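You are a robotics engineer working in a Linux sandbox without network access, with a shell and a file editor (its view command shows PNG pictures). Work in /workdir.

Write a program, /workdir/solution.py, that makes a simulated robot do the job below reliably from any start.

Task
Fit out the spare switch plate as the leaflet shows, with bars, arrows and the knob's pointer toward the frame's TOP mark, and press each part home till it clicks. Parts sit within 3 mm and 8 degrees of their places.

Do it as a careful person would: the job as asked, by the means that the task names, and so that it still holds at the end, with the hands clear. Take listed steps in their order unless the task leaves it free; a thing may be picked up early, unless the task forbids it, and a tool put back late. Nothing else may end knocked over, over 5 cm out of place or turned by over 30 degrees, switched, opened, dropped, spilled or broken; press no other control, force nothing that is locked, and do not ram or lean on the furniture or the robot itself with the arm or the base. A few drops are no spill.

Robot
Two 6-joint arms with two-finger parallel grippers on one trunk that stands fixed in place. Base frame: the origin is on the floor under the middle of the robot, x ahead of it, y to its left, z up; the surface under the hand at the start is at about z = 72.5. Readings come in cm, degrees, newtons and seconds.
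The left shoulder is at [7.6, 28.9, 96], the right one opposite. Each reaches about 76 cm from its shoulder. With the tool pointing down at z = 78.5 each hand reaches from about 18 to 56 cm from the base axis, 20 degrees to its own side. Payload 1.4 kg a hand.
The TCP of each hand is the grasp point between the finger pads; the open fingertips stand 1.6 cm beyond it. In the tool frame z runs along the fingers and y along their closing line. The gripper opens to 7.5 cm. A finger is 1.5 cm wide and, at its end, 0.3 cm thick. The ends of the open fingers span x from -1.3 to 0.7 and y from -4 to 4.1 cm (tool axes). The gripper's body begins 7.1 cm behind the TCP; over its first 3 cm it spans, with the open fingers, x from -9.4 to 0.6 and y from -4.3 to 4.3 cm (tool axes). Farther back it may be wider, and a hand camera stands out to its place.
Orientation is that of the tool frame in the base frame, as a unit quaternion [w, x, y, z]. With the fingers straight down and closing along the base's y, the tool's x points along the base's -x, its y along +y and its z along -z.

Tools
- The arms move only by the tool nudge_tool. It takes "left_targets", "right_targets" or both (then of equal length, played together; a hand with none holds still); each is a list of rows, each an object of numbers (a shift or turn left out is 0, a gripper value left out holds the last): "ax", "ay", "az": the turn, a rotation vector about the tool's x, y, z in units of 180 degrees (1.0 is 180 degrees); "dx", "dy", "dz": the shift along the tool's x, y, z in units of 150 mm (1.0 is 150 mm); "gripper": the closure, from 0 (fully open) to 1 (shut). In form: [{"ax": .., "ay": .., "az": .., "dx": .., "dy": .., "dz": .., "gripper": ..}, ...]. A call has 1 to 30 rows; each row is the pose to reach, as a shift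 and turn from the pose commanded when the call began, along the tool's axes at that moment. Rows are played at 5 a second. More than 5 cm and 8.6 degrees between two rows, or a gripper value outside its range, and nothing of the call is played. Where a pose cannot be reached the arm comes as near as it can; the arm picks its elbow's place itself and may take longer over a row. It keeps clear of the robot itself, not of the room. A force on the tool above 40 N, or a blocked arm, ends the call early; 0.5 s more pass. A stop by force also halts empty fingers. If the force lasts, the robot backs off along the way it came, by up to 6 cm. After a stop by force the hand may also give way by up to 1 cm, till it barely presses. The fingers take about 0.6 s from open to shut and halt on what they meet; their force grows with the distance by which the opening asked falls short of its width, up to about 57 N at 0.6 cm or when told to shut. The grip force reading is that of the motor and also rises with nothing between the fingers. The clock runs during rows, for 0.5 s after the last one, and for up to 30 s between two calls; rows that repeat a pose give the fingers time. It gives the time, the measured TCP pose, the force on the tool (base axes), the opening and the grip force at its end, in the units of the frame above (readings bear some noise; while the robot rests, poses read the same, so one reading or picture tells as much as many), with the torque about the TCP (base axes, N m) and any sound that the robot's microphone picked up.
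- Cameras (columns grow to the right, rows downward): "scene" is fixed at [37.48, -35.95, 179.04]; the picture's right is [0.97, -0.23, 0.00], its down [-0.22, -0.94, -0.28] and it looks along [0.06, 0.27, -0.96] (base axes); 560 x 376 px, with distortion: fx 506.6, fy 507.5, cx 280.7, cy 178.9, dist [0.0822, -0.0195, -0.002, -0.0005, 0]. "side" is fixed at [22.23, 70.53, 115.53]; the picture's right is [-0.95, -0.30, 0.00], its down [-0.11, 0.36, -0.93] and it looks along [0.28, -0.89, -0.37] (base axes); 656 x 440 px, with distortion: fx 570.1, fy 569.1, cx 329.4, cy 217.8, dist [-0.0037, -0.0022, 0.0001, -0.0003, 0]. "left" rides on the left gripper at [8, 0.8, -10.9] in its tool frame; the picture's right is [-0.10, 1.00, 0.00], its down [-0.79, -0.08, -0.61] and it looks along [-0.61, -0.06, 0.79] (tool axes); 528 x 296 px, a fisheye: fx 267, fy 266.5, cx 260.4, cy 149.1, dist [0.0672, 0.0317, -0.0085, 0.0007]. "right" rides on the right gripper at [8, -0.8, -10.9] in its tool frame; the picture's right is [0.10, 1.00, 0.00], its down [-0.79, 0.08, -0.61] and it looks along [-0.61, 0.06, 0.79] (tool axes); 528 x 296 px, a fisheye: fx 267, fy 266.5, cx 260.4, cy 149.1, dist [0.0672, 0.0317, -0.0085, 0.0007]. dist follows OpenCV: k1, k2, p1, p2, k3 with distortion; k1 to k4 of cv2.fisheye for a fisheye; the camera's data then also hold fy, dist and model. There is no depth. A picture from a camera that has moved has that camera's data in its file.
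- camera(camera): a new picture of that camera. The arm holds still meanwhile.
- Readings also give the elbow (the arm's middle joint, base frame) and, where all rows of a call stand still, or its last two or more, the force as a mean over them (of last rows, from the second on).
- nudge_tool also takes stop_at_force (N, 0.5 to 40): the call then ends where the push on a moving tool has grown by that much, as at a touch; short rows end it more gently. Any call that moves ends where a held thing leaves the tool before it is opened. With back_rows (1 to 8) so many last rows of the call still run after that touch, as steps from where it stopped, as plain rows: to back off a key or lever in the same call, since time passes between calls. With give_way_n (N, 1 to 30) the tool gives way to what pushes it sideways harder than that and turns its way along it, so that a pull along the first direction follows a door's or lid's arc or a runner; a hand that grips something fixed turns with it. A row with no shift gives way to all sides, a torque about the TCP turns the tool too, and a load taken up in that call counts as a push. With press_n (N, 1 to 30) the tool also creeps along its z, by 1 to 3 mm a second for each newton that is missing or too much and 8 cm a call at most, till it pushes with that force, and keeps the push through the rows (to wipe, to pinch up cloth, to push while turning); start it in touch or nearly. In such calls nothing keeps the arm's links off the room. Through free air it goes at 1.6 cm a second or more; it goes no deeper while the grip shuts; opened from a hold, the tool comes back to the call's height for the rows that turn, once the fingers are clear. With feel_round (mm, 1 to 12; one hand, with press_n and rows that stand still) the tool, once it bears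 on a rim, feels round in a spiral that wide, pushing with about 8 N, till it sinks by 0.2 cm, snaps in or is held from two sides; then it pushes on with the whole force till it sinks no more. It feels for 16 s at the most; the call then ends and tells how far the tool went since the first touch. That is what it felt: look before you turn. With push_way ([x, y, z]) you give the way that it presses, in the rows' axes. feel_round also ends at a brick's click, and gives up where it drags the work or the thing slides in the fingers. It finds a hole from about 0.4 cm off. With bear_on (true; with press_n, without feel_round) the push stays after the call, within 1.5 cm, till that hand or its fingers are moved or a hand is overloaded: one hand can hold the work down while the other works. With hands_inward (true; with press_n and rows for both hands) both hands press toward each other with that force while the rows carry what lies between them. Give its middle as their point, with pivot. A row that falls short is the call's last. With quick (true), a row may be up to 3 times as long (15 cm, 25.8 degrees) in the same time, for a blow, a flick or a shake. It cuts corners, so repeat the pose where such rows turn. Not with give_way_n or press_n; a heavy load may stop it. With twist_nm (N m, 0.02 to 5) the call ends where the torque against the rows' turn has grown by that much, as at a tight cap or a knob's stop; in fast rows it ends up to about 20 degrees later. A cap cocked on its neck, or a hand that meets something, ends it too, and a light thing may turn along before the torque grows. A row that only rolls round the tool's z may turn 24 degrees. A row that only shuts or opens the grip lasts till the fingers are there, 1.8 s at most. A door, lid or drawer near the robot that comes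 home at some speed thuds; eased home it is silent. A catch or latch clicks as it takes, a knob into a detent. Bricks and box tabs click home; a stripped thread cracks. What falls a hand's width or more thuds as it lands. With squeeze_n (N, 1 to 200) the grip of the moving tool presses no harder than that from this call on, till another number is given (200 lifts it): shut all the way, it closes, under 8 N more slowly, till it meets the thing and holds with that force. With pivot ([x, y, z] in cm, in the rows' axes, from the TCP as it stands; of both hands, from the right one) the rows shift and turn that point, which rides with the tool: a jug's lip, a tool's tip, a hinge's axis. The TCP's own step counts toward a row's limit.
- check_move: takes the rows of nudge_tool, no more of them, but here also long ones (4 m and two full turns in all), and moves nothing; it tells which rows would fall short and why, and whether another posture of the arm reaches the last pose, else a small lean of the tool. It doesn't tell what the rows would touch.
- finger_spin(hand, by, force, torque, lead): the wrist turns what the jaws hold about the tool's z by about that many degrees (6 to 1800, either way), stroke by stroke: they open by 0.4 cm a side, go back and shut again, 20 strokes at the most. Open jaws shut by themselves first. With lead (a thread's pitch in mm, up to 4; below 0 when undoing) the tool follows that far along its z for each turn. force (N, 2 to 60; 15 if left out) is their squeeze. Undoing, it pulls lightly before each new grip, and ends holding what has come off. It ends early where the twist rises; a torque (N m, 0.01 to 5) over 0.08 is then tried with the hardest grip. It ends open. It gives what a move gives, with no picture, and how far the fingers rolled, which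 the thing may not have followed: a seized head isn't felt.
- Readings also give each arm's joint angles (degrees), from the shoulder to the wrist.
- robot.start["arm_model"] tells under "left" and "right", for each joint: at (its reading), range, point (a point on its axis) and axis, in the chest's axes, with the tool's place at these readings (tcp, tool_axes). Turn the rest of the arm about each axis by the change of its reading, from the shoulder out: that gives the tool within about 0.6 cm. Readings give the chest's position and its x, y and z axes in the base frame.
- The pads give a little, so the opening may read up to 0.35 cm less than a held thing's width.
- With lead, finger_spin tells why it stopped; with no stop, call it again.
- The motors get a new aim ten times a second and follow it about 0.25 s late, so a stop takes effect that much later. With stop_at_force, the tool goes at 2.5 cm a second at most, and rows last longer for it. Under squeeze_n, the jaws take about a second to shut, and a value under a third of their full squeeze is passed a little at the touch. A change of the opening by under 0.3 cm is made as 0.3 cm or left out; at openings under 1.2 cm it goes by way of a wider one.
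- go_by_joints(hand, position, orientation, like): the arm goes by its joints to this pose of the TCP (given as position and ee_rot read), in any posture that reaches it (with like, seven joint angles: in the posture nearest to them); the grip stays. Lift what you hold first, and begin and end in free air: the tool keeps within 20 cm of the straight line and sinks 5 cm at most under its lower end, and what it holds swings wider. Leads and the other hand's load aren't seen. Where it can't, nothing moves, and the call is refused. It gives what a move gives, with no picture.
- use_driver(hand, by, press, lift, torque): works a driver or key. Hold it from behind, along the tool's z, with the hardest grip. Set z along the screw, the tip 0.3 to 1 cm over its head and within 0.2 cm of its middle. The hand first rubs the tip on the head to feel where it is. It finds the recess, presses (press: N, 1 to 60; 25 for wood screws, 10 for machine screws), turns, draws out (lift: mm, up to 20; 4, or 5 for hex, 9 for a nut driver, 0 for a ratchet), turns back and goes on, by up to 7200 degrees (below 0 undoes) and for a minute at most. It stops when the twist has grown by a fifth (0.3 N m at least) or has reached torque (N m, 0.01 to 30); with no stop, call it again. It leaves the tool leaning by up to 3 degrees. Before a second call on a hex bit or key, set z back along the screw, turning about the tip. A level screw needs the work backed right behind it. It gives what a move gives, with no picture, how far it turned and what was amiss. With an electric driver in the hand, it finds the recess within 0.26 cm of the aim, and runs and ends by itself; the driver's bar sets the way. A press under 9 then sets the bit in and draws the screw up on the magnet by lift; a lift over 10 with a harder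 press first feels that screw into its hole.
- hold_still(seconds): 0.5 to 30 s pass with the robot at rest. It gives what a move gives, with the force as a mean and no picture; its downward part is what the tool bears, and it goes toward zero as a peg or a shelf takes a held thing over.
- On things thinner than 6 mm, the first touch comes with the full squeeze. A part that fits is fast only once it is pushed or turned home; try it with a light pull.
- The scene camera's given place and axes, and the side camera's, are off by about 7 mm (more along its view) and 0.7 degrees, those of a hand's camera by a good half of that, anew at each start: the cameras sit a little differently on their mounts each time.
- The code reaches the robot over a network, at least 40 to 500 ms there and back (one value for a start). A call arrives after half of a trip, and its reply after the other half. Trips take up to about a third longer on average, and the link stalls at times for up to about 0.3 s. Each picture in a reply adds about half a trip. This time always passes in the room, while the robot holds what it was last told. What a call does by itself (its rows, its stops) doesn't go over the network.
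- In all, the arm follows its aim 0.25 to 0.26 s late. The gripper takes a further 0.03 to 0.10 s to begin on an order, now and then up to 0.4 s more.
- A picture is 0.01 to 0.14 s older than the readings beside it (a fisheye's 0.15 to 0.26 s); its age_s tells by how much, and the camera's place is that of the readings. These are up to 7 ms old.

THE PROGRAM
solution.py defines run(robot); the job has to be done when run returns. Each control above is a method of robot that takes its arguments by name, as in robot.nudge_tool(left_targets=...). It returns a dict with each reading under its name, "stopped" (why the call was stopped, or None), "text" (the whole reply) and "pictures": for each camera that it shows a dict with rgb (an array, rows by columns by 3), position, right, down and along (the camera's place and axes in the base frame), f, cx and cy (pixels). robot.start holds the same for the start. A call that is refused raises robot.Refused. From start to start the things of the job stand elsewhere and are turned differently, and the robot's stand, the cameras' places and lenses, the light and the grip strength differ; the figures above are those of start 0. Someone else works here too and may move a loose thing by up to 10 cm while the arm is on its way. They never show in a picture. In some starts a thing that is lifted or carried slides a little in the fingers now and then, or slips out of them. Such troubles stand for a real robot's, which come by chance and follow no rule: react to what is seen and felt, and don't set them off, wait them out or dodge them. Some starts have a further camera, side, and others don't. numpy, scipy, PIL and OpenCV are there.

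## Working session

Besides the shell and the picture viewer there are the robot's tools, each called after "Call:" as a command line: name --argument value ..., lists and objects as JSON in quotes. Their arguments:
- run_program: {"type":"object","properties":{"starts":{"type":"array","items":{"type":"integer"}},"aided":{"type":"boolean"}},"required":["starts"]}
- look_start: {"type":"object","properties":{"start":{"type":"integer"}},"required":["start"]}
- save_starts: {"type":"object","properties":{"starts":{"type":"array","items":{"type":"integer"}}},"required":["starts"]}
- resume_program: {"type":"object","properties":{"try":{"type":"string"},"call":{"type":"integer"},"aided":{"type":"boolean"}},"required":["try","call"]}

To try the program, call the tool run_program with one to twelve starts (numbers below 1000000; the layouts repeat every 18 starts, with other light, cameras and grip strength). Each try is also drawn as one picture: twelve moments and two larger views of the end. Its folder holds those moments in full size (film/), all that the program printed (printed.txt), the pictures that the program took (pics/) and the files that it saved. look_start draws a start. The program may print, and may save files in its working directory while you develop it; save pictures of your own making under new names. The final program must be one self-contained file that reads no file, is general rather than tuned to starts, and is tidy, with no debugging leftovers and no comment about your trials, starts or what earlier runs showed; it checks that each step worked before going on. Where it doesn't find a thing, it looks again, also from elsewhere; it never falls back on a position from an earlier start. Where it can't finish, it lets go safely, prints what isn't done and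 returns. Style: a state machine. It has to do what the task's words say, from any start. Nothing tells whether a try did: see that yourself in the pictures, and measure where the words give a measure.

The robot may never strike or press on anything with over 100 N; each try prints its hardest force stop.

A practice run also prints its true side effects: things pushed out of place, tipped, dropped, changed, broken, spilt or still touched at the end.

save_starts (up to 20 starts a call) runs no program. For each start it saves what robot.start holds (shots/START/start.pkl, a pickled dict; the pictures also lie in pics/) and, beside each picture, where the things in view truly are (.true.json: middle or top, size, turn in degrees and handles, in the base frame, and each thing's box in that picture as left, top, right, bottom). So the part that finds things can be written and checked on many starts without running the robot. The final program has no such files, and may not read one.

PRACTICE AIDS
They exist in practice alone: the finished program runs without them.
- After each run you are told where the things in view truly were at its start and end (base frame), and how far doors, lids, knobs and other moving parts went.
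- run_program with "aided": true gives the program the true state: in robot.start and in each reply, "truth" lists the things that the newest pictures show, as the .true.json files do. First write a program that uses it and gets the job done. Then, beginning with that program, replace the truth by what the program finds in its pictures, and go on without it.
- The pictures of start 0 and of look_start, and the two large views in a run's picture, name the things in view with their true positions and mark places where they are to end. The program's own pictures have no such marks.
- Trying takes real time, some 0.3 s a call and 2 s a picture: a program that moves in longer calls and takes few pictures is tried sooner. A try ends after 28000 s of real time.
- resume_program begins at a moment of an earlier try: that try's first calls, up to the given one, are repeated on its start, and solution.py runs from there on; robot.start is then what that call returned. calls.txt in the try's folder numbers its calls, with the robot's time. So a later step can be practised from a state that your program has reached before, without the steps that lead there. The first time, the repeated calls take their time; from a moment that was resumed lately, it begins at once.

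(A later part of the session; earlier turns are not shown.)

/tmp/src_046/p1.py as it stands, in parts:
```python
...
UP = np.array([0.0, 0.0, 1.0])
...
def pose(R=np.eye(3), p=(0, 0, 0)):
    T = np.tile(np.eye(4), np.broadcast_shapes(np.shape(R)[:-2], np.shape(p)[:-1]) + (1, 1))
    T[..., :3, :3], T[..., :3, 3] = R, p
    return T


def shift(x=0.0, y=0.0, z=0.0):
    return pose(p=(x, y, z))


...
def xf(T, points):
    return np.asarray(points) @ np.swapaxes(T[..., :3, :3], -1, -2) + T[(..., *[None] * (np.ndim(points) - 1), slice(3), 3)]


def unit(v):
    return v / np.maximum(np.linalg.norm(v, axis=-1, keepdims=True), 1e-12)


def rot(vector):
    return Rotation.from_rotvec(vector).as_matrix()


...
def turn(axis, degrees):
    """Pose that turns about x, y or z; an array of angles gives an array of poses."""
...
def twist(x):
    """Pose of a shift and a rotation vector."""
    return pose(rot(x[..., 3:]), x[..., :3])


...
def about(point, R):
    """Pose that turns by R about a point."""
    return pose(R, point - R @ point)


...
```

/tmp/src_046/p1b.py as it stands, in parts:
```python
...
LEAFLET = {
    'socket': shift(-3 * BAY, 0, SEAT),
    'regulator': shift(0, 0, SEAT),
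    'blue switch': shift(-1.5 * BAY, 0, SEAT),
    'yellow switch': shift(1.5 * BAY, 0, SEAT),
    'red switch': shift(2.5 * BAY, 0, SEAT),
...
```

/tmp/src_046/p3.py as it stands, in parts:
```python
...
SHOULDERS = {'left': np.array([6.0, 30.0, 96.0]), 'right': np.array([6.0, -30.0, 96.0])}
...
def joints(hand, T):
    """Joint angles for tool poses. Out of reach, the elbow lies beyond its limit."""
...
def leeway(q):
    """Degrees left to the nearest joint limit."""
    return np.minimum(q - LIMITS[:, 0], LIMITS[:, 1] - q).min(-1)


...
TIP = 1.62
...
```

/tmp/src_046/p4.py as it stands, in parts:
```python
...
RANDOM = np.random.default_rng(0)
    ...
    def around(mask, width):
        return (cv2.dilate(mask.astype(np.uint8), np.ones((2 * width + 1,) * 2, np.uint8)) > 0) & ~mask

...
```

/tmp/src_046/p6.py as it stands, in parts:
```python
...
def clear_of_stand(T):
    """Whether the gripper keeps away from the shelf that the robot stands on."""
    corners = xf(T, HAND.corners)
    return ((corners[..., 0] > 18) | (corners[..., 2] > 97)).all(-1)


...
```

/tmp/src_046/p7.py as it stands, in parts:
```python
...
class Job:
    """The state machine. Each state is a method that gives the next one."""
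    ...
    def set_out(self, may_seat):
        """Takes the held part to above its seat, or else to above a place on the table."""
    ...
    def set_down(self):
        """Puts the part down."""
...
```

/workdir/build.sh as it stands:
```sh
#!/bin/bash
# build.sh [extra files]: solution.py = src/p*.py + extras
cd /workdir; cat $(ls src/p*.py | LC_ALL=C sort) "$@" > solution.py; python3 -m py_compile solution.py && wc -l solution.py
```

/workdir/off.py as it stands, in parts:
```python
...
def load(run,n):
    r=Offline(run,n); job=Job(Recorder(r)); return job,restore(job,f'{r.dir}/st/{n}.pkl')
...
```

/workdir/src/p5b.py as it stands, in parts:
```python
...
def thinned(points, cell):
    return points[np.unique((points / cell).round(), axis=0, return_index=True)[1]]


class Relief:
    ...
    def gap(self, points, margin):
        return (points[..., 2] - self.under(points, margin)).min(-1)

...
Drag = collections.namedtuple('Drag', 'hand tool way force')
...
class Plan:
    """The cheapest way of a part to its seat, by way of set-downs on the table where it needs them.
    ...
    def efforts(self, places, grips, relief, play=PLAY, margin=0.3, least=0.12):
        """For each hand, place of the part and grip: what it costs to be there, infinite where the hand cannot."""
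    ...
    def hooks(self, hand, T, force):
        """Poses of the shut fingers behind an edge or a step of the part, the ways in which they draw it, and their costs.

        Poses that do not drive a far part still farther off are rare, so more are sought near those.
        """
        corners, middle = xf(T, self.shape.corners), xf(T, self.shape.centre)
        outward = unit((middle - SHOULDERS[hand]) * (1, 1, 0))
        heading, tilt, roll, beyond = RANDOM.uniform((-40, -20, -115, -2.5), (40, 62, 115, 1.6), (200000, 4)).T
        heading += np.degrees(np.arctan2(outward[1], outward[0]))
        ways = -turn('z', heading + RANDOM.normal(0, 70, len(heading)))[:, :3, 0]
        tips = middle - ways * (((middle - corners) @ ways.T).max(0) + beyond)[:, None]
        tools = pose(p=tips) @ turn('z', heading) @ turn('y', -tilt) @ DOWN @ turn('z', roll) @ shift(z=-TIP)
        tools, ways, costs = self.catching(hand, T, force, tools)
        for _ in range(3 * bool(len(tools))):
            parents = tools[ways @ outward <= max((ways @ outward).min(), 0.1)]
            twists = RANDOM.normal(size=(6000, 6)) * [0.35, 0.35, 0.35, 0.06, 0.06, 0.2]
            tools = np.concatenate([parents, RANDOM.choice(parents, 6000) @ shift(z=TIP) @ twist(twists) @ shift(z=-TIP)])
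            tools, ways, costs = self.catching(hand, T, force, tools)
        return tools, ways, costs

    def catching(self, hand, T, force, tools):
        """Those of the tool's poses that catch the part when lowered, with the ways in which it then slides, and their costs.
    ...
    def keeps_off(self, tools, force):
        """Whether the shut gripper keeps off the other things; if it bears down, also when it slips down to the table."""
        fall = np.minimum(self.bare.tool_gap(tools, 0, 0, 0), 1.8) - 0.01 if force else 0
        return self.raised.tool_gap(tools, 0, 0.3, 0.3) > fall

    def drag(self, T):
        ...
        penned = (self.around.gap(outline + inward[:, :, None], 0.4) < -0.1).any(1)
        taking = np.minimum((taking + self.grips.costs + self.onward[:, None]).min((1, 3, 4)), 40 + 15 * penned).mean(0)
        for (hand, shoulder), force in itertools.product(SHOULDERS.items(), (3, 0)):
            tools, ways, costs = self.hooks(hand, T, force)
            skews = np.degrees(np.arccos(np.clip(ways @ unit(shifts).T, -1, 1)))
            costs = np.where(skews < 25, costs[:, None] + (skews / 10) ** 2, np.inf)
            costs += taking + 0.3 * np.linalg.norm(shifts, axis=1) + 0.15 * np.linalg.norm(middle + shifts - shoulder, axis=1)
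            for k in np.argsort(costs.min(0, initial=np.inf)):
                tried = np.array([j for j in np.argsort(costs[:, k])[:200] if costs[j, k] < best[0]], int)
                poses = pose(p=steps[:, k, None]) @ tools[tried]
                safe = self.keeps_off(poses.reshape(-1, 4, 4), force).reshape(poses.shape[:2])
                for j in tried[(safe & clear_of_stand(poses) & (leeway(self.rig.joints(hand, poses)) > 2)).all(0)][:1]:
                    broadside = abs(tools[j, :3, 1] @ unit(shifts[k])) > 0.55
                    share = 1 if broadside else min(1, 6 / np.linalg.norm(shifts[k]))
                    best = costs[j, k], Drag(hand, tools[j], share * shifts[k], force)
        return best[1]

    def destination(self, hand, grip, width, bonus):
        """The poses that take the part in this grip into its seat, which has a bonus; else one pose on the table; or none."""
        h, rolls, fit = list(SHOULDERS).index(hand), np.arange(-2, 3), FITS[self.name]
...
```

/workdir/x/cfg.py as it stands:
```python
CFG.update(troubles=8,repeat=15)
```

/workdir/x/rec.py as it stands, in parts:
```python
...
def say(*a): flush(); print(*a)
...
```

```bash
cd /workdir && cat t61.py off.py; cat t59.py; cat runs/046_start200/printed.txt; grep -n "LEAFLET" src/*.py
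```

```text
exec(open('/workdir/off.py').read())
import time
tiles=[]
for run,n in [('042_start128',242)]+[('042_start146',k) for k in (231,246,266,287,302)]:
    job,_=load(run,n); T=job.things['yellow switch']; plan=Plan(job.rig,'yellow switch',job.things,[])
    mid=xf(T,plan.shape.centre); print(run,n,mid.round(1),'face dir',T[:3,2].round(2))
    im=np.full((400,400,3),255,np.uint8); px=lambda p:tuple(np.round([200-(p[1]-mid[1])*35,200-(p[0]-mid[0])*35]).astype(int))
    for nm,TT in job.things.items():
        for c,_ in SHAPES[nm].solids: cv2.polylines(im,[cv2.convexHull(np.array([px(p) for p in xf(TT,c)]))],True,(0,0,0))
    for force in (3,0):
        tools,N,costs=plan.hooks('left',T,force)
        if not len(tools): print(' none',force); continue
        a=np.degrees(np.arctan2(N[:,1],N[:,0]))%360
        print(' force',force,len(tools),'hist',np.histogram(a,np.arange(0,361,20))[0])
        for t,nn in list(zip(xf(tools,TIP*UP),N))[-150:]: cv2.line(im,px(t),px(t+.5*nn),(0,0,255) if force else (255,0,0)); cv2.circle(im,px(t),2,(0,0,255) if force else (255,0,0))
    for k in range(2):
        t0=time.time(); d=plan.drag(T)
        if d: 
            print(' chosen',d.way.round(1),d.force,plan.catching('left',T,d.force,d.tool[None].copy())[1:],job.rig.joints('left',d.tool).round(),round(time.time()-t0,1))
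            P=xf(d.tool,FINGER.edge); P=P[P[:,2]<xf(T,plan.shape.corners)[:,2].max()]
            if len(P): cv2.polylines(im,[cv2.convexHull(np.array([px(p) for p in P]))],True,(0,160,0),2)
            t=xf(d.tool,TIP*UP); cv2.line(im,px(t),px(t+d.way),(0,160,0))
        else: print(' no drag')
    tiles.append(im)
cv2.imwrite('/workdir/v/k.png',np.vstack([np.hstack(tiles[:3]),np.hstack(tiles[3:])]))
"""offline replay: job,state=load('015',114)"""
import glob,json,os,sys,pickle
for f in sorted(glob.glob('/workdir/src/p*.py'))+['/workdir/x/rec.py']: exec(compile(open(f).read(),f,'exec'))
os.makedirs('/tmp/off',exist_ok=True); os.chdir('/tmp/off')
def load_pic(f):
    d=json.load(open(f[:-4]+'.json')); d['rgb']=cv2.imread(f)[...,::-1].copy(); return d
class Offline:
    class Refused(Exception): pass
    def __init__(s,run,n):
        s.dir=glob.glob(f'/workdir/runs/{run}*')[0]; s.log=pickle.load(open(s.dir+'/rec.pkl','rb'))
        s.base=min(int(os.path.basename(f)[:-4]) for f in glob.glob(s.dir+'/st/*.pkl'))
        cams=[i for i,e in enumerate(s.log) if e[0]=='camera']; files=sorted(glob.glob(s.dir+'/pics/*.png'),key=lambda f:int(os.path.basename(f).split('_')[0]))[-len(cams):]
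        s.files=dict(zip(cams,files)); s.k=n-s.base; s.start=next(e[2] for e in s.log[:s.k][::-1]+s.log if 'left_position' in e[2])
    def nudge_tool(s,**kw):
        if s.k>=len(s.log): raise Stop
        if s.log[s.k][0]!='camera': s.k+=1
        return next(e[2] for e in s.log[:s.k][::-1] if 'left_position' in e[2])
    def hold_still(s,**kw):
        if s.k<len(s.log) and s.log[s.k][0]=='hold_still': s.k+=1
        return next(e[2] for e in s.log[:s.k][::-1]+[(0,0,s.start)] if 'left_position' in e[2])
    def camera(s,camera):
        while s.log[s.k][0]!='camera': s.k+=1
        s.k+=1; assert s.log[s.k-1][1]['camera']==camera; return {'pictures':{camera:load_pic(s.files[s.k-1])}}
def load(run,n):
    r=Offline(run,n); job=Job(Recorder(r)); return job,restore(job,f'{r.dir}/st/{n}.pkl')
def at(run,n):
    """job ready to take the picture of call n"""
    d=glob.glob(f'/workdir/runs/{run}*')[0]; m=max(k for k in (int(os.path.basename(f)[:-4]) for f in glob.glob(d+'/st/*.pkl')) if k<n)
    job,_=load(run,m); r=job.bench.robot.r; r.k=n-1-r.base; job.bench.robot.n=n-1
    for a in job.bench.arms.values(): a.note(next(e[2] for e in r.log[:r.k][::-1]+[(0,0,r.start)] if 'left_position' in e[2])); a.aim=a.q
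    return job,job.bench,job.bench.arms.get(r.log[r.k][1]['camera'])
def show(view,items,f='/workdir/v/o.jpg'): cv2.imwrite(f,overlay(view,items))
exec(open('/workdir/off.py').read())
r=sys.argv[1]; t=[]
for n in sys.argv[2:]:
    f=f'/workdir/runs/{r}/pics/{n}_left.png'; v=View(load_pic(f)); im=v.image
    m=(im[...,0]>im[...,2]*2.2+10)&(im[...,1]>im[...,2]*1.9+10)
    k,lab,st,c=cv2.connectedComponentsWithStats(m.astype(np.uint8)); 
    T=v.T@inv(MOUNTS['left'])
    if k>1:
        j=1+st[1:,4].argmax(); ray=v.T[:3,:3]@v.rays(c[j])[0]; p=v.T[:3,3]+ray*(73.8-v.T[2,3])/ray[2]
    print(n,'yellow',p.round(1),'tip',xf(T,TIP*UP).round(1),'z',T[:3,2].round(2),'y',T[:3,1].round(2),joints('left',T).round(0))
    t.append(cv2.putText(cv2.imread(f),n,(5,15),0,.5,(0,255,255)))
t+= [t[0]*0]*(-len(t)%4)
cv2.imwrite('/workdir/v/k.jpg',np.vstack([np.hstack(t[k:k+4]) for k in range(0,len(t),4)]))
yellow switch: no hand can reach it
yellow switch: no hand can reach it
yellow switch: no hand can reach it
yellow switch: no hand can reach it
yellow switch: no hand can reach it
yellow switch: no hand can reach it
yellow switch: no hand can reach it
yellow switch: no hand can reach it
yellow switch: no hand can reach it
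yellow switch: no hand can reach it
yellow switch: no hand can reach it
yellow switch: no hand can reach it
yellow switch: no hand can reach it
yellow switch: no hand can reach it
yellow switch: no hand can reach it
yellow switch: no hand can reach it
yellow switch: no hand can reach it
yellow switch: no hand can reach it
yellow switch: no hand can reach it
yellow switch: no hand can reach it
yellow switch: no hand can reach it
Not fitted: yellow switch, red switch, blank, cover, blue rocker, yellow rocker, red rocker, guard, knob
src/p1b.py:80:LEAFLET = {
src/p1b.py:94:CAPS = [name for name in LEAFLET if FITS[name].rim < 1]
src/p1b.py:102:    return things['frame'] @ LEAFLET[name]
src/p4.py:242:THINGS = ['frame', 'rest', 'board', *LEAFLET]
src/p7.py:108:        self.name = next((name for name in LEAFLET if name not in self.bench.seated), None)
src/p7.py:345:        left = [name for name in LEAFLET if name not in self.bench.seated]
```

View /workdir/v/k.png

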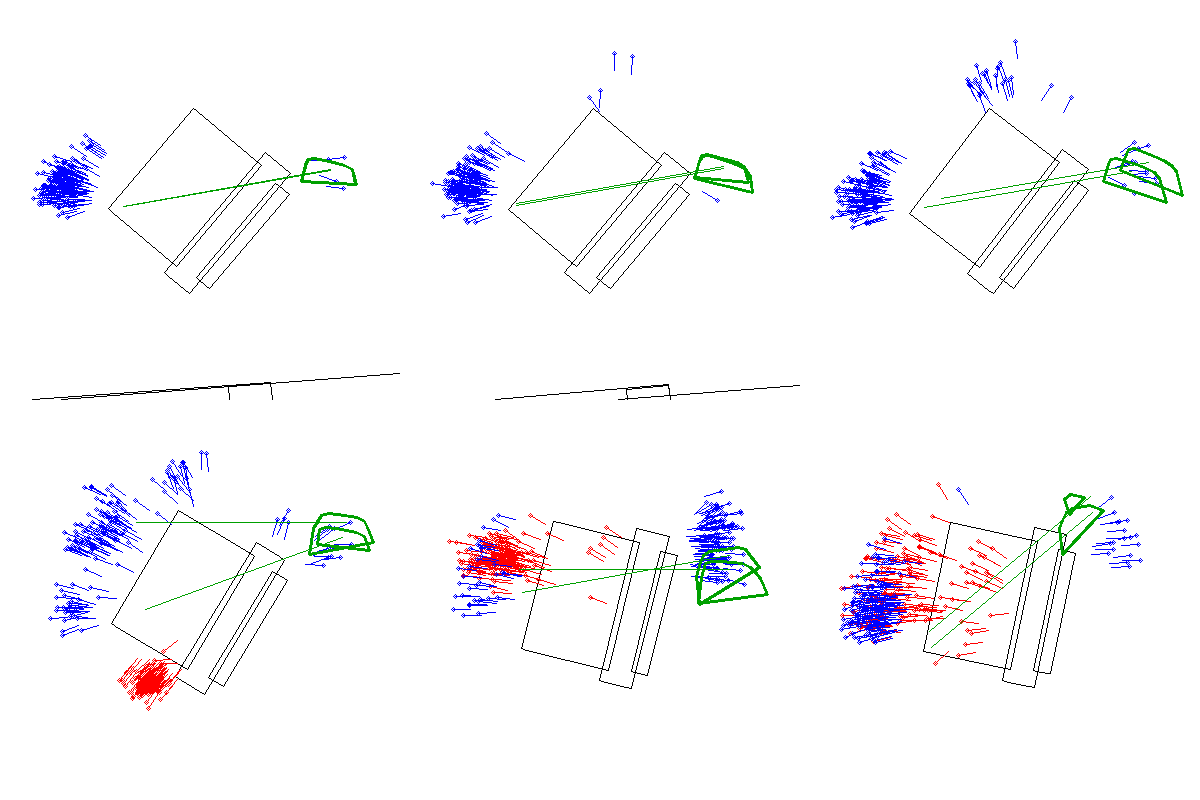

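```bash
cd /workdir && python3 - <<'E'
p='src/p5b.py'; s=open(p).read()
old=s[s.index("        for _ in range(3 * bool(len(tools))):"):s.index("        return tools, ways, costs\n\n    def catching")]
new='''        for _ in range(3 * bool(len(tools))):
            sectors = (np.degrees(np.arctan2(ways[:, 1], ways[:, 0])) % 360 // 15).astype(int)
            odds = (ways @ outward <= max((ways @ outward).min(), 0.1)) / np.bincount(sectors)[sectors]
            drawn = RANDOM.choice(len(tools), 6000, p=odds / odds.sum())
            twists = RANDOM.normal(size=(6000, 6)) * [0.35, 0.35, 0.35, 0.06, 0.06, 0.2]
            tools = np.concatenate([tools[np.unique(drawn)], tools[drawn] @ shift(z=TIP) @ twist(twists) @ shift(z=-TIP)])
            tools, ways, costs = self.catching(hand, T, force, tools)
'''
s=s.replace(old,new); open(p,'w').write(s)
E
python3 t61.py; sed -n 78,104p src/p1b.py
```

```text
042_start128 242 [74.6 20.  73.5] face dir [-0.64 -0.76  0.08]
 none 3
 force 0 1589 hist [  0   0   5 150 204 109  15   0  29  95  81 200 455 227  19   0   0   0]
 chosen [-1.   5.9  0. ] 0 (array([[-0.15,  0.99,  0.  ]]), array([6.6])) [-12.  84.  31.  21. -10.  87.] 2.9
 chosen [-1.   5.9  0. ] 0 (array([[-0.17,  0.98,  0.  ]]), array([7.25])) [-13.  82.  35.  16.  -7.  78.] 2.9
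042_start146 231 [74.7 19.6 73.5] face dir [-0.64 -0.76  0.08]
 none 3
 force 0 1578 hist [  0   0   0 171 296 156  55  22  35  75  59 106 421 172  10   0   0   0]
 chosen [-1.   5.9  0. ] 0 (array([[-0.03,  1.  ,  0.  ]]), array([7.08])) [-13.  84.  32.  19.  -8.  83.] 3.6
 chosen [-1.   5.9  0. ] 0 (array([[-0.18,  0.98,  0.  ]]), array([7.08])) [-11.  83.  33.  17. -14.  71.] 2.9
042_start146 246 [75.2 23.5 73.5] face dir [-0.61 -0.79  0.08]
 force 3 253 hist [  0   0   0   0   0   0   0   0   0   0   0   0 180  72   0   1   0   0]
 force 0 1535 hist [  0   0   0  86 296 138  32  22  59 120 153 130 340 146  13   0   0   0]
 chosen [-1.   5.9  0. ] 0 (array([[-0.15,  0.99,  0.  ]]), array([5.84])) [-9. 83. 34. 19. -9. 94.] 2.9
 chosen [-0. -3.  0.] 0 (array([[ 0.06, -1.  ,  0.  ]]), array([4.7])) [  1.  81.  37.  21.   3. -86.] 2.9
042_start146 266 [76.  27.4 73.5] face dir [-0.51 -0.85  0.08]
 force 3 53 hist [ 0  0  0  0  0  0  0  0  0  0  0  0  0  0  0 50  3  0]
 force 0 1417 hist [  0   0   0  11  65 134 147 139 105 104 111 221 246 114  20   0   0   0]
 chosen [-2.1  5.6  0. ] 0 (array([[-0.22,  0.97,  0.  ]]), array([7.89])) [ -5.  85.  33.  17. -13.  97.] 3.2
 chosen [0. 6. 0.] 0 (array([[-0.1,  1. ,  0. ]]), array([6.45])) [ -5.  84.  35.  12. -15.  84.] 4.4
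042_start146 287 [77.2 31.9 73.5] face dir [-0.24 -0.97  0.08]
 force 3 937 hist [  0   0   0   0   0   0   0   0   0   0   1 162 288 484   2   0   0   0]
 force 0 1415 hist [  0   0   0   7 409 252 108  53  80  33  33   4 211 221   4   0   0   0]
 chosen [0. 6. 0.] 0 (array([[-0.01,  1.  ,  0.  ]]), array([4.48])) [-4. 86. 35.  7. -3. 80.] 4.3
 chosen [0. 6. 0.] 0 (array([[0.01, 1.  , 0.  ]]), array([4.5])) [ -1.  85.  36.   7. -15.  79.] 4.5
042_start146 302 [77.2 36.8 73.5] face dir [-0.21 -0.98  0.08]
 force 3 1858 hist [  0   0   0   2  84  23   0   0  12  48 155 316 457 682  77   2   0   0]
 force 0 2217 hist [  0   0   0   4 364 456 258 123  39  12   0  61 172 621 106   1   0   0]
 chosen [0. 3. 0.] 3 (array([[0.1 , 0.99, 0.  ]]), array([2.63])) [  5.  85.  39.   4.   5. -91.] 6.1
 chosen [-3.   5.2  0. ] 0 (array([[-0.42,  0.91,  0.  ]]), array([6.92])) [  5.  89.  31.   2. -23.  76.] 5.5

# The leaflet's order, and each part's place on the frame.
LEAFLET = {
    'socket': shift(-3 * BAY, 0, SEAT),
    'regulator': shift(0, 0, SEAT),
    'blue switch': shift(-1.5 * BAY, 0, SEAT),
    'yellow switch': shift(1.5 * BAY, 0, SEAT),
    'red switch': shift(2.5 * BAY, 0, SEAT),
    'blank': shift(3.5 * BAY, 0, SEAT),
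    'cover': shift(z=FRAME_TOP),
    'blue rocker': shift(-1.5 * BAY, 0, SEAT + FACE),
    'yellow rocker': shift(1.5 * BAY, 0, SEAT + FACE),
    'red rocker': shift(2.5 * BAY, 0, SEAT + FACE),
    'guard': shift(-3 * BAY, 0, SEAT + FACE - 0.65),
    'knob': shift(0, 0, SEAT + FACE),
}
CAPS = [name for name in LEAFLET if FITS[name].rim < 1]


def kind(name):
    return name.split()[-1]


def seat_of(name, things):
    return things['frame'] @ LEAFLET[name]
```

View /workdir/v/k.png

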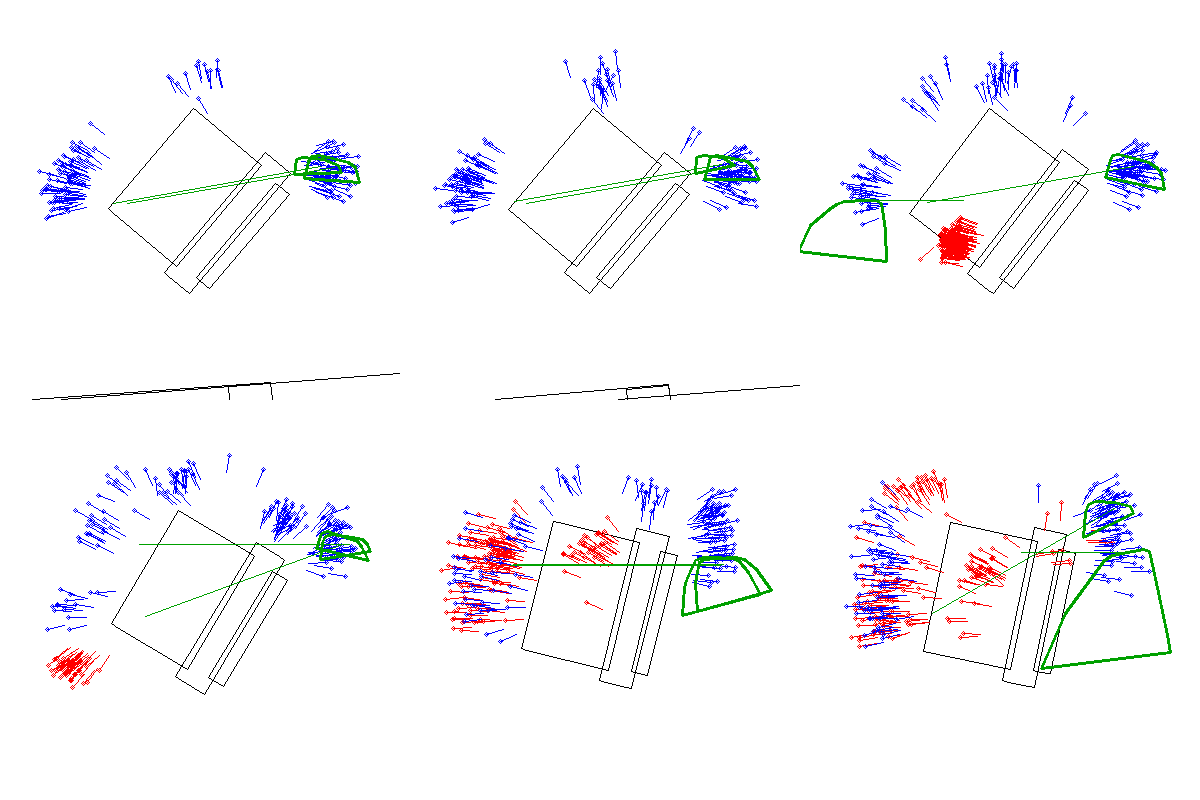

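```bash
cd /workdir && python3 - <<'E'
p='src/p5b.py'; s=open(p).read()
old=s[s.index("                poses = pose(p=steps[:, k, None]) @ tools[tried]"):s.index("        return best[1]")]
new='''                broadside = np.abs(tools[tried, :3, 1] @ unit(shifts[k])) > 0.55
                shares = np.where(broadside, 1, min(1, 6 / np.linalg.norm(shifts[k])))
                poses = pose(p=steps[:, k, None] * shares[:, None]) @ tools[tried]
                safe = self.keeps_off(poses.reshape(-1, 4, 4), force).reshape(poses.shape[:2])
                safe = (safe & clear_of_stand(poses) & (leeway(self.rig.joints(hand, poses)) > 2)).all(0)
                for j, share in zip(tried[safe][:1], shares[safe]):
                    best = costs[j, k], Drag(hand, tools[j], share * shifts[k], force)
'''
s=s.replace(old,new); open(p,'w').write(s)
E
python3 t61.py | grep -v hist
cat > x/e21.py <<'E'
for _n in list(LEAFLET):
    if _n not in ('yellow switch',): del LEAFLET[_n]
def _carry(s):
    say('PICKED after', s.counts['fetch'], 'drags'); s.set_out(False); s.set_down(); raise Stop
_carry.__name__='carry'; Job.carry=_carry
E
echo "CFG.update(troubles=6,repeat=15)" > x/cfg.py; ./build.sh x/rec.py x/cfg.py x/e21.py
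```

```text
042_start128 242 [74.6 20.  73.5] face dir [-0.64 -0.76  0.08]
 none 3
 chosen [-1.   5.9  0. ] 0 (array([[-0.12,  0.99,  0.  ]]), array([5.32])) [-12.  82.  37.  19. -10.  98.] 3.2
 chosen [-1.   5.9  0. ] 0 (array([[-0.17,  0.98,  0.  ]]), array([7.25])) [-13.  82.  35.  16.  -7.  78.] 3.1
042_start146 231 [74.7 19.6 73.5] face dir [-0.64 -0.76  0.08]
 none 3
 chosen [-1.   5.9  0. ] 0 (array([[-0.3 ,  0.95,  0.  ]]), array([6.75])) [-14.  83.  35.  17.  -4.  95.] 3.8
 chosen [-1.   5.9  0. ] 0 (array([[-0.18,  0.98,  0.  ]]), array([7.08])) [-11.  83.  33.  17. -14.  71.] 3.0
042_start146 246 [75.2 23.5 73.5] face dir [-0.61 -0.79  0.08]
 chosen [-1.   5.9  0. ] 0 (array([[-0.11,  0.99,  0.  ]]), array([5.13])) [-10.  83.  34.  20.  -9. 100.] 3.1
 chosen [-0. -3.  0.] 0 (array([[ 0.06, -1.  ,  0.  ]]), array([4.7])) [  1.  81.  37.  21.   3. -86.] 3.1
042_start146 266 [76.  27.4 73.5] face dir [-0.51 -0.85  0.08]
 chosen [-2.1  5.6  0. ] 0 (array([[-0.28,  0.96,  0.  ]]), array([6.62])) [ -5.  86.  30.  22. -11. 103.] 3.2
 chosen [-2.1  5.6  0. ] 0 (array([[-0.31,  0.95,  0.  ]]), array([6.33])) [ -5.  84.  34.  18. -14.  99.] 4.4
042_start146 287 [77.2 31.9 73.5] face dir [-0.24 -0.97  0.08]
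 chosen [-1.   5.9  0. ] 0 (array([[-0.14,  0.99,  0.  ]]), array([4.55])) [ -2.  86.  35.   7. -10.  83.] 4.3
 chosen [0. 6. 0.] 0 (array([[-0.,  1.,  0.]]), array([4.5])) [  0.  85.  36.   8. -18.  86.] 4.7
042_start146 302 [77.2 36.8 73.5] face dir [-0.21 -0.98  0.08]
 chosen [0. 3. 0.] 3 (array([[0.1 , 0.99, 0.  ]]), array([2.63])) [  5.  85.  39.   4.   5. -91.] 6.0
 chosen [0. 3. 0.] 3 (array([[-0.06,  1.  ,  0.  ]]), array([3.11])) [  6.  88.  34.   6.  -2. -89.] 5.2
2197 solution.py
```

```bash
cd /workdir && cat > t62.py <<'E'
exec(open('/workdir/off.py').read())
for run,n in [('042_start146',231),('042_start146',246),('042_start146',287),('042_start146',302)]:
    job,_=load(run,n); T=job.things['yellow switch']; self=Plan(job.rig,'yellow switch',job.things,[])
    outline, middle = xf(T, thinned(self.shape.edge, 0.3)), xf(T, self.shape.centre)
    print(n,middle, 'cover',job.things['cover'][:3,3], job.things['cover'][:2,0])
    shifts = np.array([turn('z', angle)[:3, 0] * length for angle in range(0, 360, 10) for length in (3, 5, 8, 12, 17, 24)])
    steps = np.linspace(0, 1, 17)[:, None, None] * shifts
    free = (self.around.gap(outline + steps[3:, :, None], 0.4) > -0.1).all(0)
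    free &= middle[0] + shifts[:, 0] < max(middle[0] + 0.1, 60)
    taking = [self.efforts(pose(p=shifts) @ about(middle, rot(angle * UP)) @ T, self.grips, self.around) for angle in (0, 0.5, 1)]
    inward = shifts[:, None] - np.arange(0, 15)[:, None] * X
    penned = (self.around.gap(outline + inward[:, :, None], 0.4) < -0.1).any(1)
    taking = np.minimum((taking + self.grips.costs + self.onward[:, None]).min((1, 3, 4)), 40 + 15 * penned).mean(0)
    tot=taking+0.3 * np.linalg.norm(shifts, axis=1) + 0.15 * np.linalg.norm(middle + shifts - SHOULDERS['left'], axis=1)
    tot=np.where(free,tot,np.nan).reshape(36,6)
    for a in range(9,28):
        if np.isfinite(tot[a]).any(): print(a*10,tot[a].round(1))
E
python3 t62.py
```

```text
231 [74.7  19.55 73.53] cover [64.19 23.85 75.3 ] [-0.08  1.  ]
90 [66.8 67.4 68.2 69.4 71.  58.2]
100 [66.7 67.3 68.1 69.1 58.8 43.9]
110 [66.7 67.1 67.9  nan  nan  nan]
120 [66.6 67.   nan  nan  nan  nan]
130 [66.5  nan  nan  nan  nan  nan]
140 [66.5  nan  nan  nan  nan  nan]
230 [66.6  nan  nan  nan  nan  nan]
240 [66.7  nan  nan  nan  nan  nan]
250 [66.8 67.3  nan  nan  nan  nan]
260 [66.9 67.5  nan  nan  nan  nan]
270 [66.9 67.6  nan  nan  nan  nan]
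246 [75.24 23.46 73.53] cover [64.38 23.95 75.3 ] [-0.08  1.  ]
90 [66.8 67.4 68.3 69.6 56.1 58.4]
100 [66.8 67.3 68.1 57.6 49.2 51.2]
110 [66.7 67.2 67.9  nan  nan  nan]
120 [66.6 67.1  nan  nan  nan  nan]
130 [66.6 67.   nan  nan  nan  nan]
140 [66.5  nan  nan  nan  nan  nan]
150 [66.5  nan  nan  nan  nan  nan]
160 [66.5  nan  nan  nan  nan  nan]
170 [66.4  nan  nan  nan  nan  nan]
180 [66.4  nan  nan  nan  nan  nan]
190 [66.5  nan  nan  nan  nan  nan]
200 [66.5  nan  nan  nan  nan  nan]
210 [66.5  nan  nan  nan  nan  nan]
220 [66.6  nan  nan  nan  nan  nan]
230 [66.6  nan  nan  nan  nan  nan]
240 [66.7 67.2  nan  nan  nan  nan]
250 [66.8 67.3  nan  nan  nan  nan]
260 [66.8 67.4 68.3  nan  nan  nan]
270 [66.9 67.6 68.5  nan  nan  nan]
287 [77.21 31.93 73.53] cover [64.42 23.94 75.3 ] [-0.08  1.  ]
90 [67.1 67.7 53.7 55.  56.7 59.1]
100 [67.  67.6 53.5 54.7 56.2 58.5]
110 [67.  67.5 53.3 47.8 49.1 44.6]
120 [66.9 67.4 68.1 41.6 35.3 36.4]
130 [66.8 67.3 67.9 39.8 33.6 34.4]
140 [66.8 57.6 67.8  nan  nan  nan]
150 [66.7 67.1  nan  nan  nan  nan]
160 [66.7 58.4  nan  nan  nan  nan]
170 [66.7 56.   nan  nan  nan  nan]
180 [66.7 67.   nan  nan  nan  nan]
190 [66.7 67.   nan  nan  nan  nan]
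200 [66.7 67.   nan  nan  nan  nan]
210 [66.7 67.1  nan  nan  nan  nan]
220 [66.8 67.2  nan  nan  nan  nan]
230 [66.8 67.2 67.9  nan  nan  nan]
240 [66.9 67.3 68.1  nan  nan  nan]
250 [67.  67.5 68.2 69.3  nan  nan]
260 [67.  67.6 68.4 69.6 71.1  nan]
270 [67.1 67.7 68.6 69.9 71.5  nan]
302 [77.17 36.77 73.53] cover [64.42 23.94 75.3 ] [-0.08  1.  ]
90 [52.2 52.8 53.8 55.1 56.8 59.3]
100 [52.1 52.7 53.6 54.8 56.4 58.7]
110 [52.  52.6 53.4 54.5 56.  58.2]
120 [52.  52.5 53.2 47.6 41.7 43.5]
130 [66.9 52.4 46.4 40.3 33.9 35.4]
140 [66.8 52.3 39.2 33.1 32.6 30.6]
150 [66.8 49.2 38.7 32.4 31.2 28.8]
160 [66.8 67.1 46.  31.4 30.3 26.9]
170 [66.7 67.1  nan  nan  nan  nan]
180 [66.7 67.   nan  nan  nan  nan]
190 [66.7 57.9  nan  nan  nan  nan]
200 [66.7 58.4  nan  nan  nan  nan]
210 [66.8 67.1  nan  nan  nan  nan]
220 [66.8 55.6  nan  nan  nan  nan]
230 [66.8 57.4 67.9  nan  nan  nan]
240 [66.9 67.3 68.   nan  nan  nan]
250 [67.  67.5 68.2 69.2  nan  nan]
260 [67.  67.6 68.4 69.5 71.  73.1]
270 [67.1 67.7 68.6 69.8 71.4 73.7]
```

```bash
cd /workdir && python3 - <<'E'
p='src/p5b.py'; s=open(p).read()
old=s[s.index("                tried = np.array([j for j in np.argsort(costs[:, k])[:200]"):s.index("        return best[1]")]
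new='''                tried = np.array([j for j in np.argsort(costs[:, k])[:200] if costs[j, k] < best[0]], int)
                broadside = np.abs(tools[tried, :3, 1] @ unit(shifts[k])) > 0.55
                paths = steps[:, k, None] * np.where(broadside, 1, min(1, 6 / np.linalg.norm(shifts[k])))[:, None]
                poses = pose(p=paths) @ tools[tried]
                safe = self.keeps_off(poses.reshape(-1, 4, 4), force).reshape(poses.shape[:2])
                safe &= clear_of_stand(poses) & (leeway(self.rig.joints(hand, poses)) > 2)
                for n, (j, last) in enumerate(zip(tried, safe.cumprod(0).sum(0) - 1)):
                    cost = costs[j, k] + len(steps) - 1 - last
                    if last >= len(steps) // 2 and cost < best[0]:
                        best = cost, Drag(hand, tools[j], paths[last, n], force)
'''
s=s.replace(old,new); open(p,'w').write(s)
E
sed -i 's/for k in range(2)/for k in range(4)/' t61.py; python3 t61.py | grep -v hist
```

```text
042_start128 242 [74.6 20.  73.5] face dir [-0.64 -0.76  0.08]
 none 3
 chosen [-1.   5.9  0. ] 0 (array([[-0.12,  0.99,  0.  ]]), array([5.32])) [-12.  82.  37.  19. -10.  98.] 3.2
 chosen [-1.   5.9  0. ] 0 (array([[-0.17,  0.98,  0.  ]]), array([7.25])) [-13.  82.  35.  16.  -7.  78.] 3.2
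 chosen [-1.   5.9  0. ] 0 (array([[-0.14,  0.99,  0.  ]]), array([5.44])) [-10.  83.  34.  23. -19. 107.] 3.2
 chosen [-1.   5.9  0. ] 0 (array([[-0.12,  0.99,  0.  ]]), array([5.49])) [-11.  83.  34.  22. -16.  96.] 4.1
042_start146 231 [74.7 19.6 73.5] face dir [-0.64 -0.76  0.08]
 none 3
 chosen [-1.   5.9  0. ] 0 (array([[-0.03,  1.  ,  0.  ]]), array([5.42])) [-13.  83.  34.  20. -10.  99.] 3.7
 chosen [-1.   5.9  0. ] 0 (array([[-0.02,  1.  ,  0.  ]]), array([6.31])) [-10.  83.  35.  19.   9. -96.] 3.3
 chosen [-1.   5.9  0. ] 0 (array([[-0.13,  0.99,  0.  ]]), array([5.31])) [-13.  84.  33.  21.  -8.  97.] 3.2
 chosen [-1.   5.9  0. ] 0 (array([[-0.15,  0.99,  0.  ]]), array([6.35])) [-11.  83.  33.  20. -15.  92.] 3.3
042_start146 246 [75.2 23.5 73.5] face dir [-0.61 -0.79  0.08]
 chosen [-1.   5.9  0. ] 0 (array([[-0.14,  0.99,  0.  ]]), array([5.33])) [ -8.  84.  33.  22. -12. 101.] 3.7
 chosen [-1.   5.9  0. ] 0 (array([[-0.14,  0.99,  0.  ]]), array([5.4])) [ -9.  83.  34.  20. -11.  96.] 4.1
 chosen [-1.   5.9  0. ] 0 (array([[-0.27,  0.96,  0.  ]]), array([5.55])) [-10.  83.  34.  19.  -7.  98.] 4.1
 chosen [-1.   5.9  0. ] 0 (array([[-0.16,  0.99,  0.  ]]), array([5.61])) [ -8.  84.  33.  22. -15. 105.] 3.2
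042_start146 266 [76.  27.4 73.5] face dir [-0.51 -0.85  0.08]
 chosen [-1.   2.8  0. ] 0 (array([[-0.66,  0.75,  0.  ]]), array([9.])) [  0.  87.  32.   7.  -3. -67.] 3.8
 chosen [-2.1  5.6  0. ] 0 (array([[-0.31,  0.95,  0.  ]]), array([6.98])) [ -4.  85.  30.  21. -16. 104.] 3.7
 chosen [-2.1  5.6  0. ] 0 (array([[-0.31,  0.95,  0.  ]]), array([6.97])) [ -5.  84.  33.  19. -11. 103.] 4.6
 chosen [-2.1  5.6  0. ] 0 (array([[-0.34,  0.94,  0.  ]]), array([7.12])) [ -5.  85.  33.  18. -12.  98.] 3.7
042_start146 287 [77.2 31.9 73.5] face dir [-0.24 -0.97  0.08]
 chosen [-1.5  2.6  0. ] 0 (array([[-0.38,  0.92,  0.  ]]), array([5.89])) [ -2.  88.  32.   5. -11.  84.] 5.0
 chosen [-2.1  3.6  0. ] 0 (array([[-0.55,  0.84,  0.  ]]), array([9.54])) [  1.  90.  27.   4. -21.  64.] 4.8
 chosen [-1.7  2.9  0. ] 0 (array([[-0.5 ,  0.87,  0.  ]]), array([6.35])) [ -1.  87.  33.   4. -12.  83.] 4.9
 chosen [-2.4  4.2  0. ] 0 (array([[-0.44,  0.9 ,  0.  ]]), array([9.25])) [-2. 88. 30.  4. -8. 69.] 4.5
042_start146 302 [77.2 36.8 73.5] face dir [-0.21 -0.98  0.08]
 chosen [-2.7  3.2  0. ] 0 (array([[-0.52,  0.86,  0.  ]]), array([7.91])) [  5.  90.  29.   3. -21.  81.] 5.6
 chosen [-3.   5.2  0. ] 0 (array([[-0.3 ,  0.95,  0.  ]]), array([7.44])) [  6.  89.  31.   3. -27.  79.] 5.7
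 chosen [-2.2  2.6  0. ] 0 (array([[-0.6,  0.8,  0. ]]), array([7.21])) [  6.  89.  32.   2. -24.  80.] 6.1
 chosen [-2.2  2.6  0. ] 0 (array([[-0.73,  0.69,  0.  ]]), array([7.6])) [  6.  88.  34.   0. -24.  80.] 6.6
```

```bash
cd /workdir && echo "CFG.update(troubles=6,repeat=15)" > x/cfg.py; ./build.sh x/rec.py x/cfg.py x/e21.py
```

```text
2199 solution.py
```

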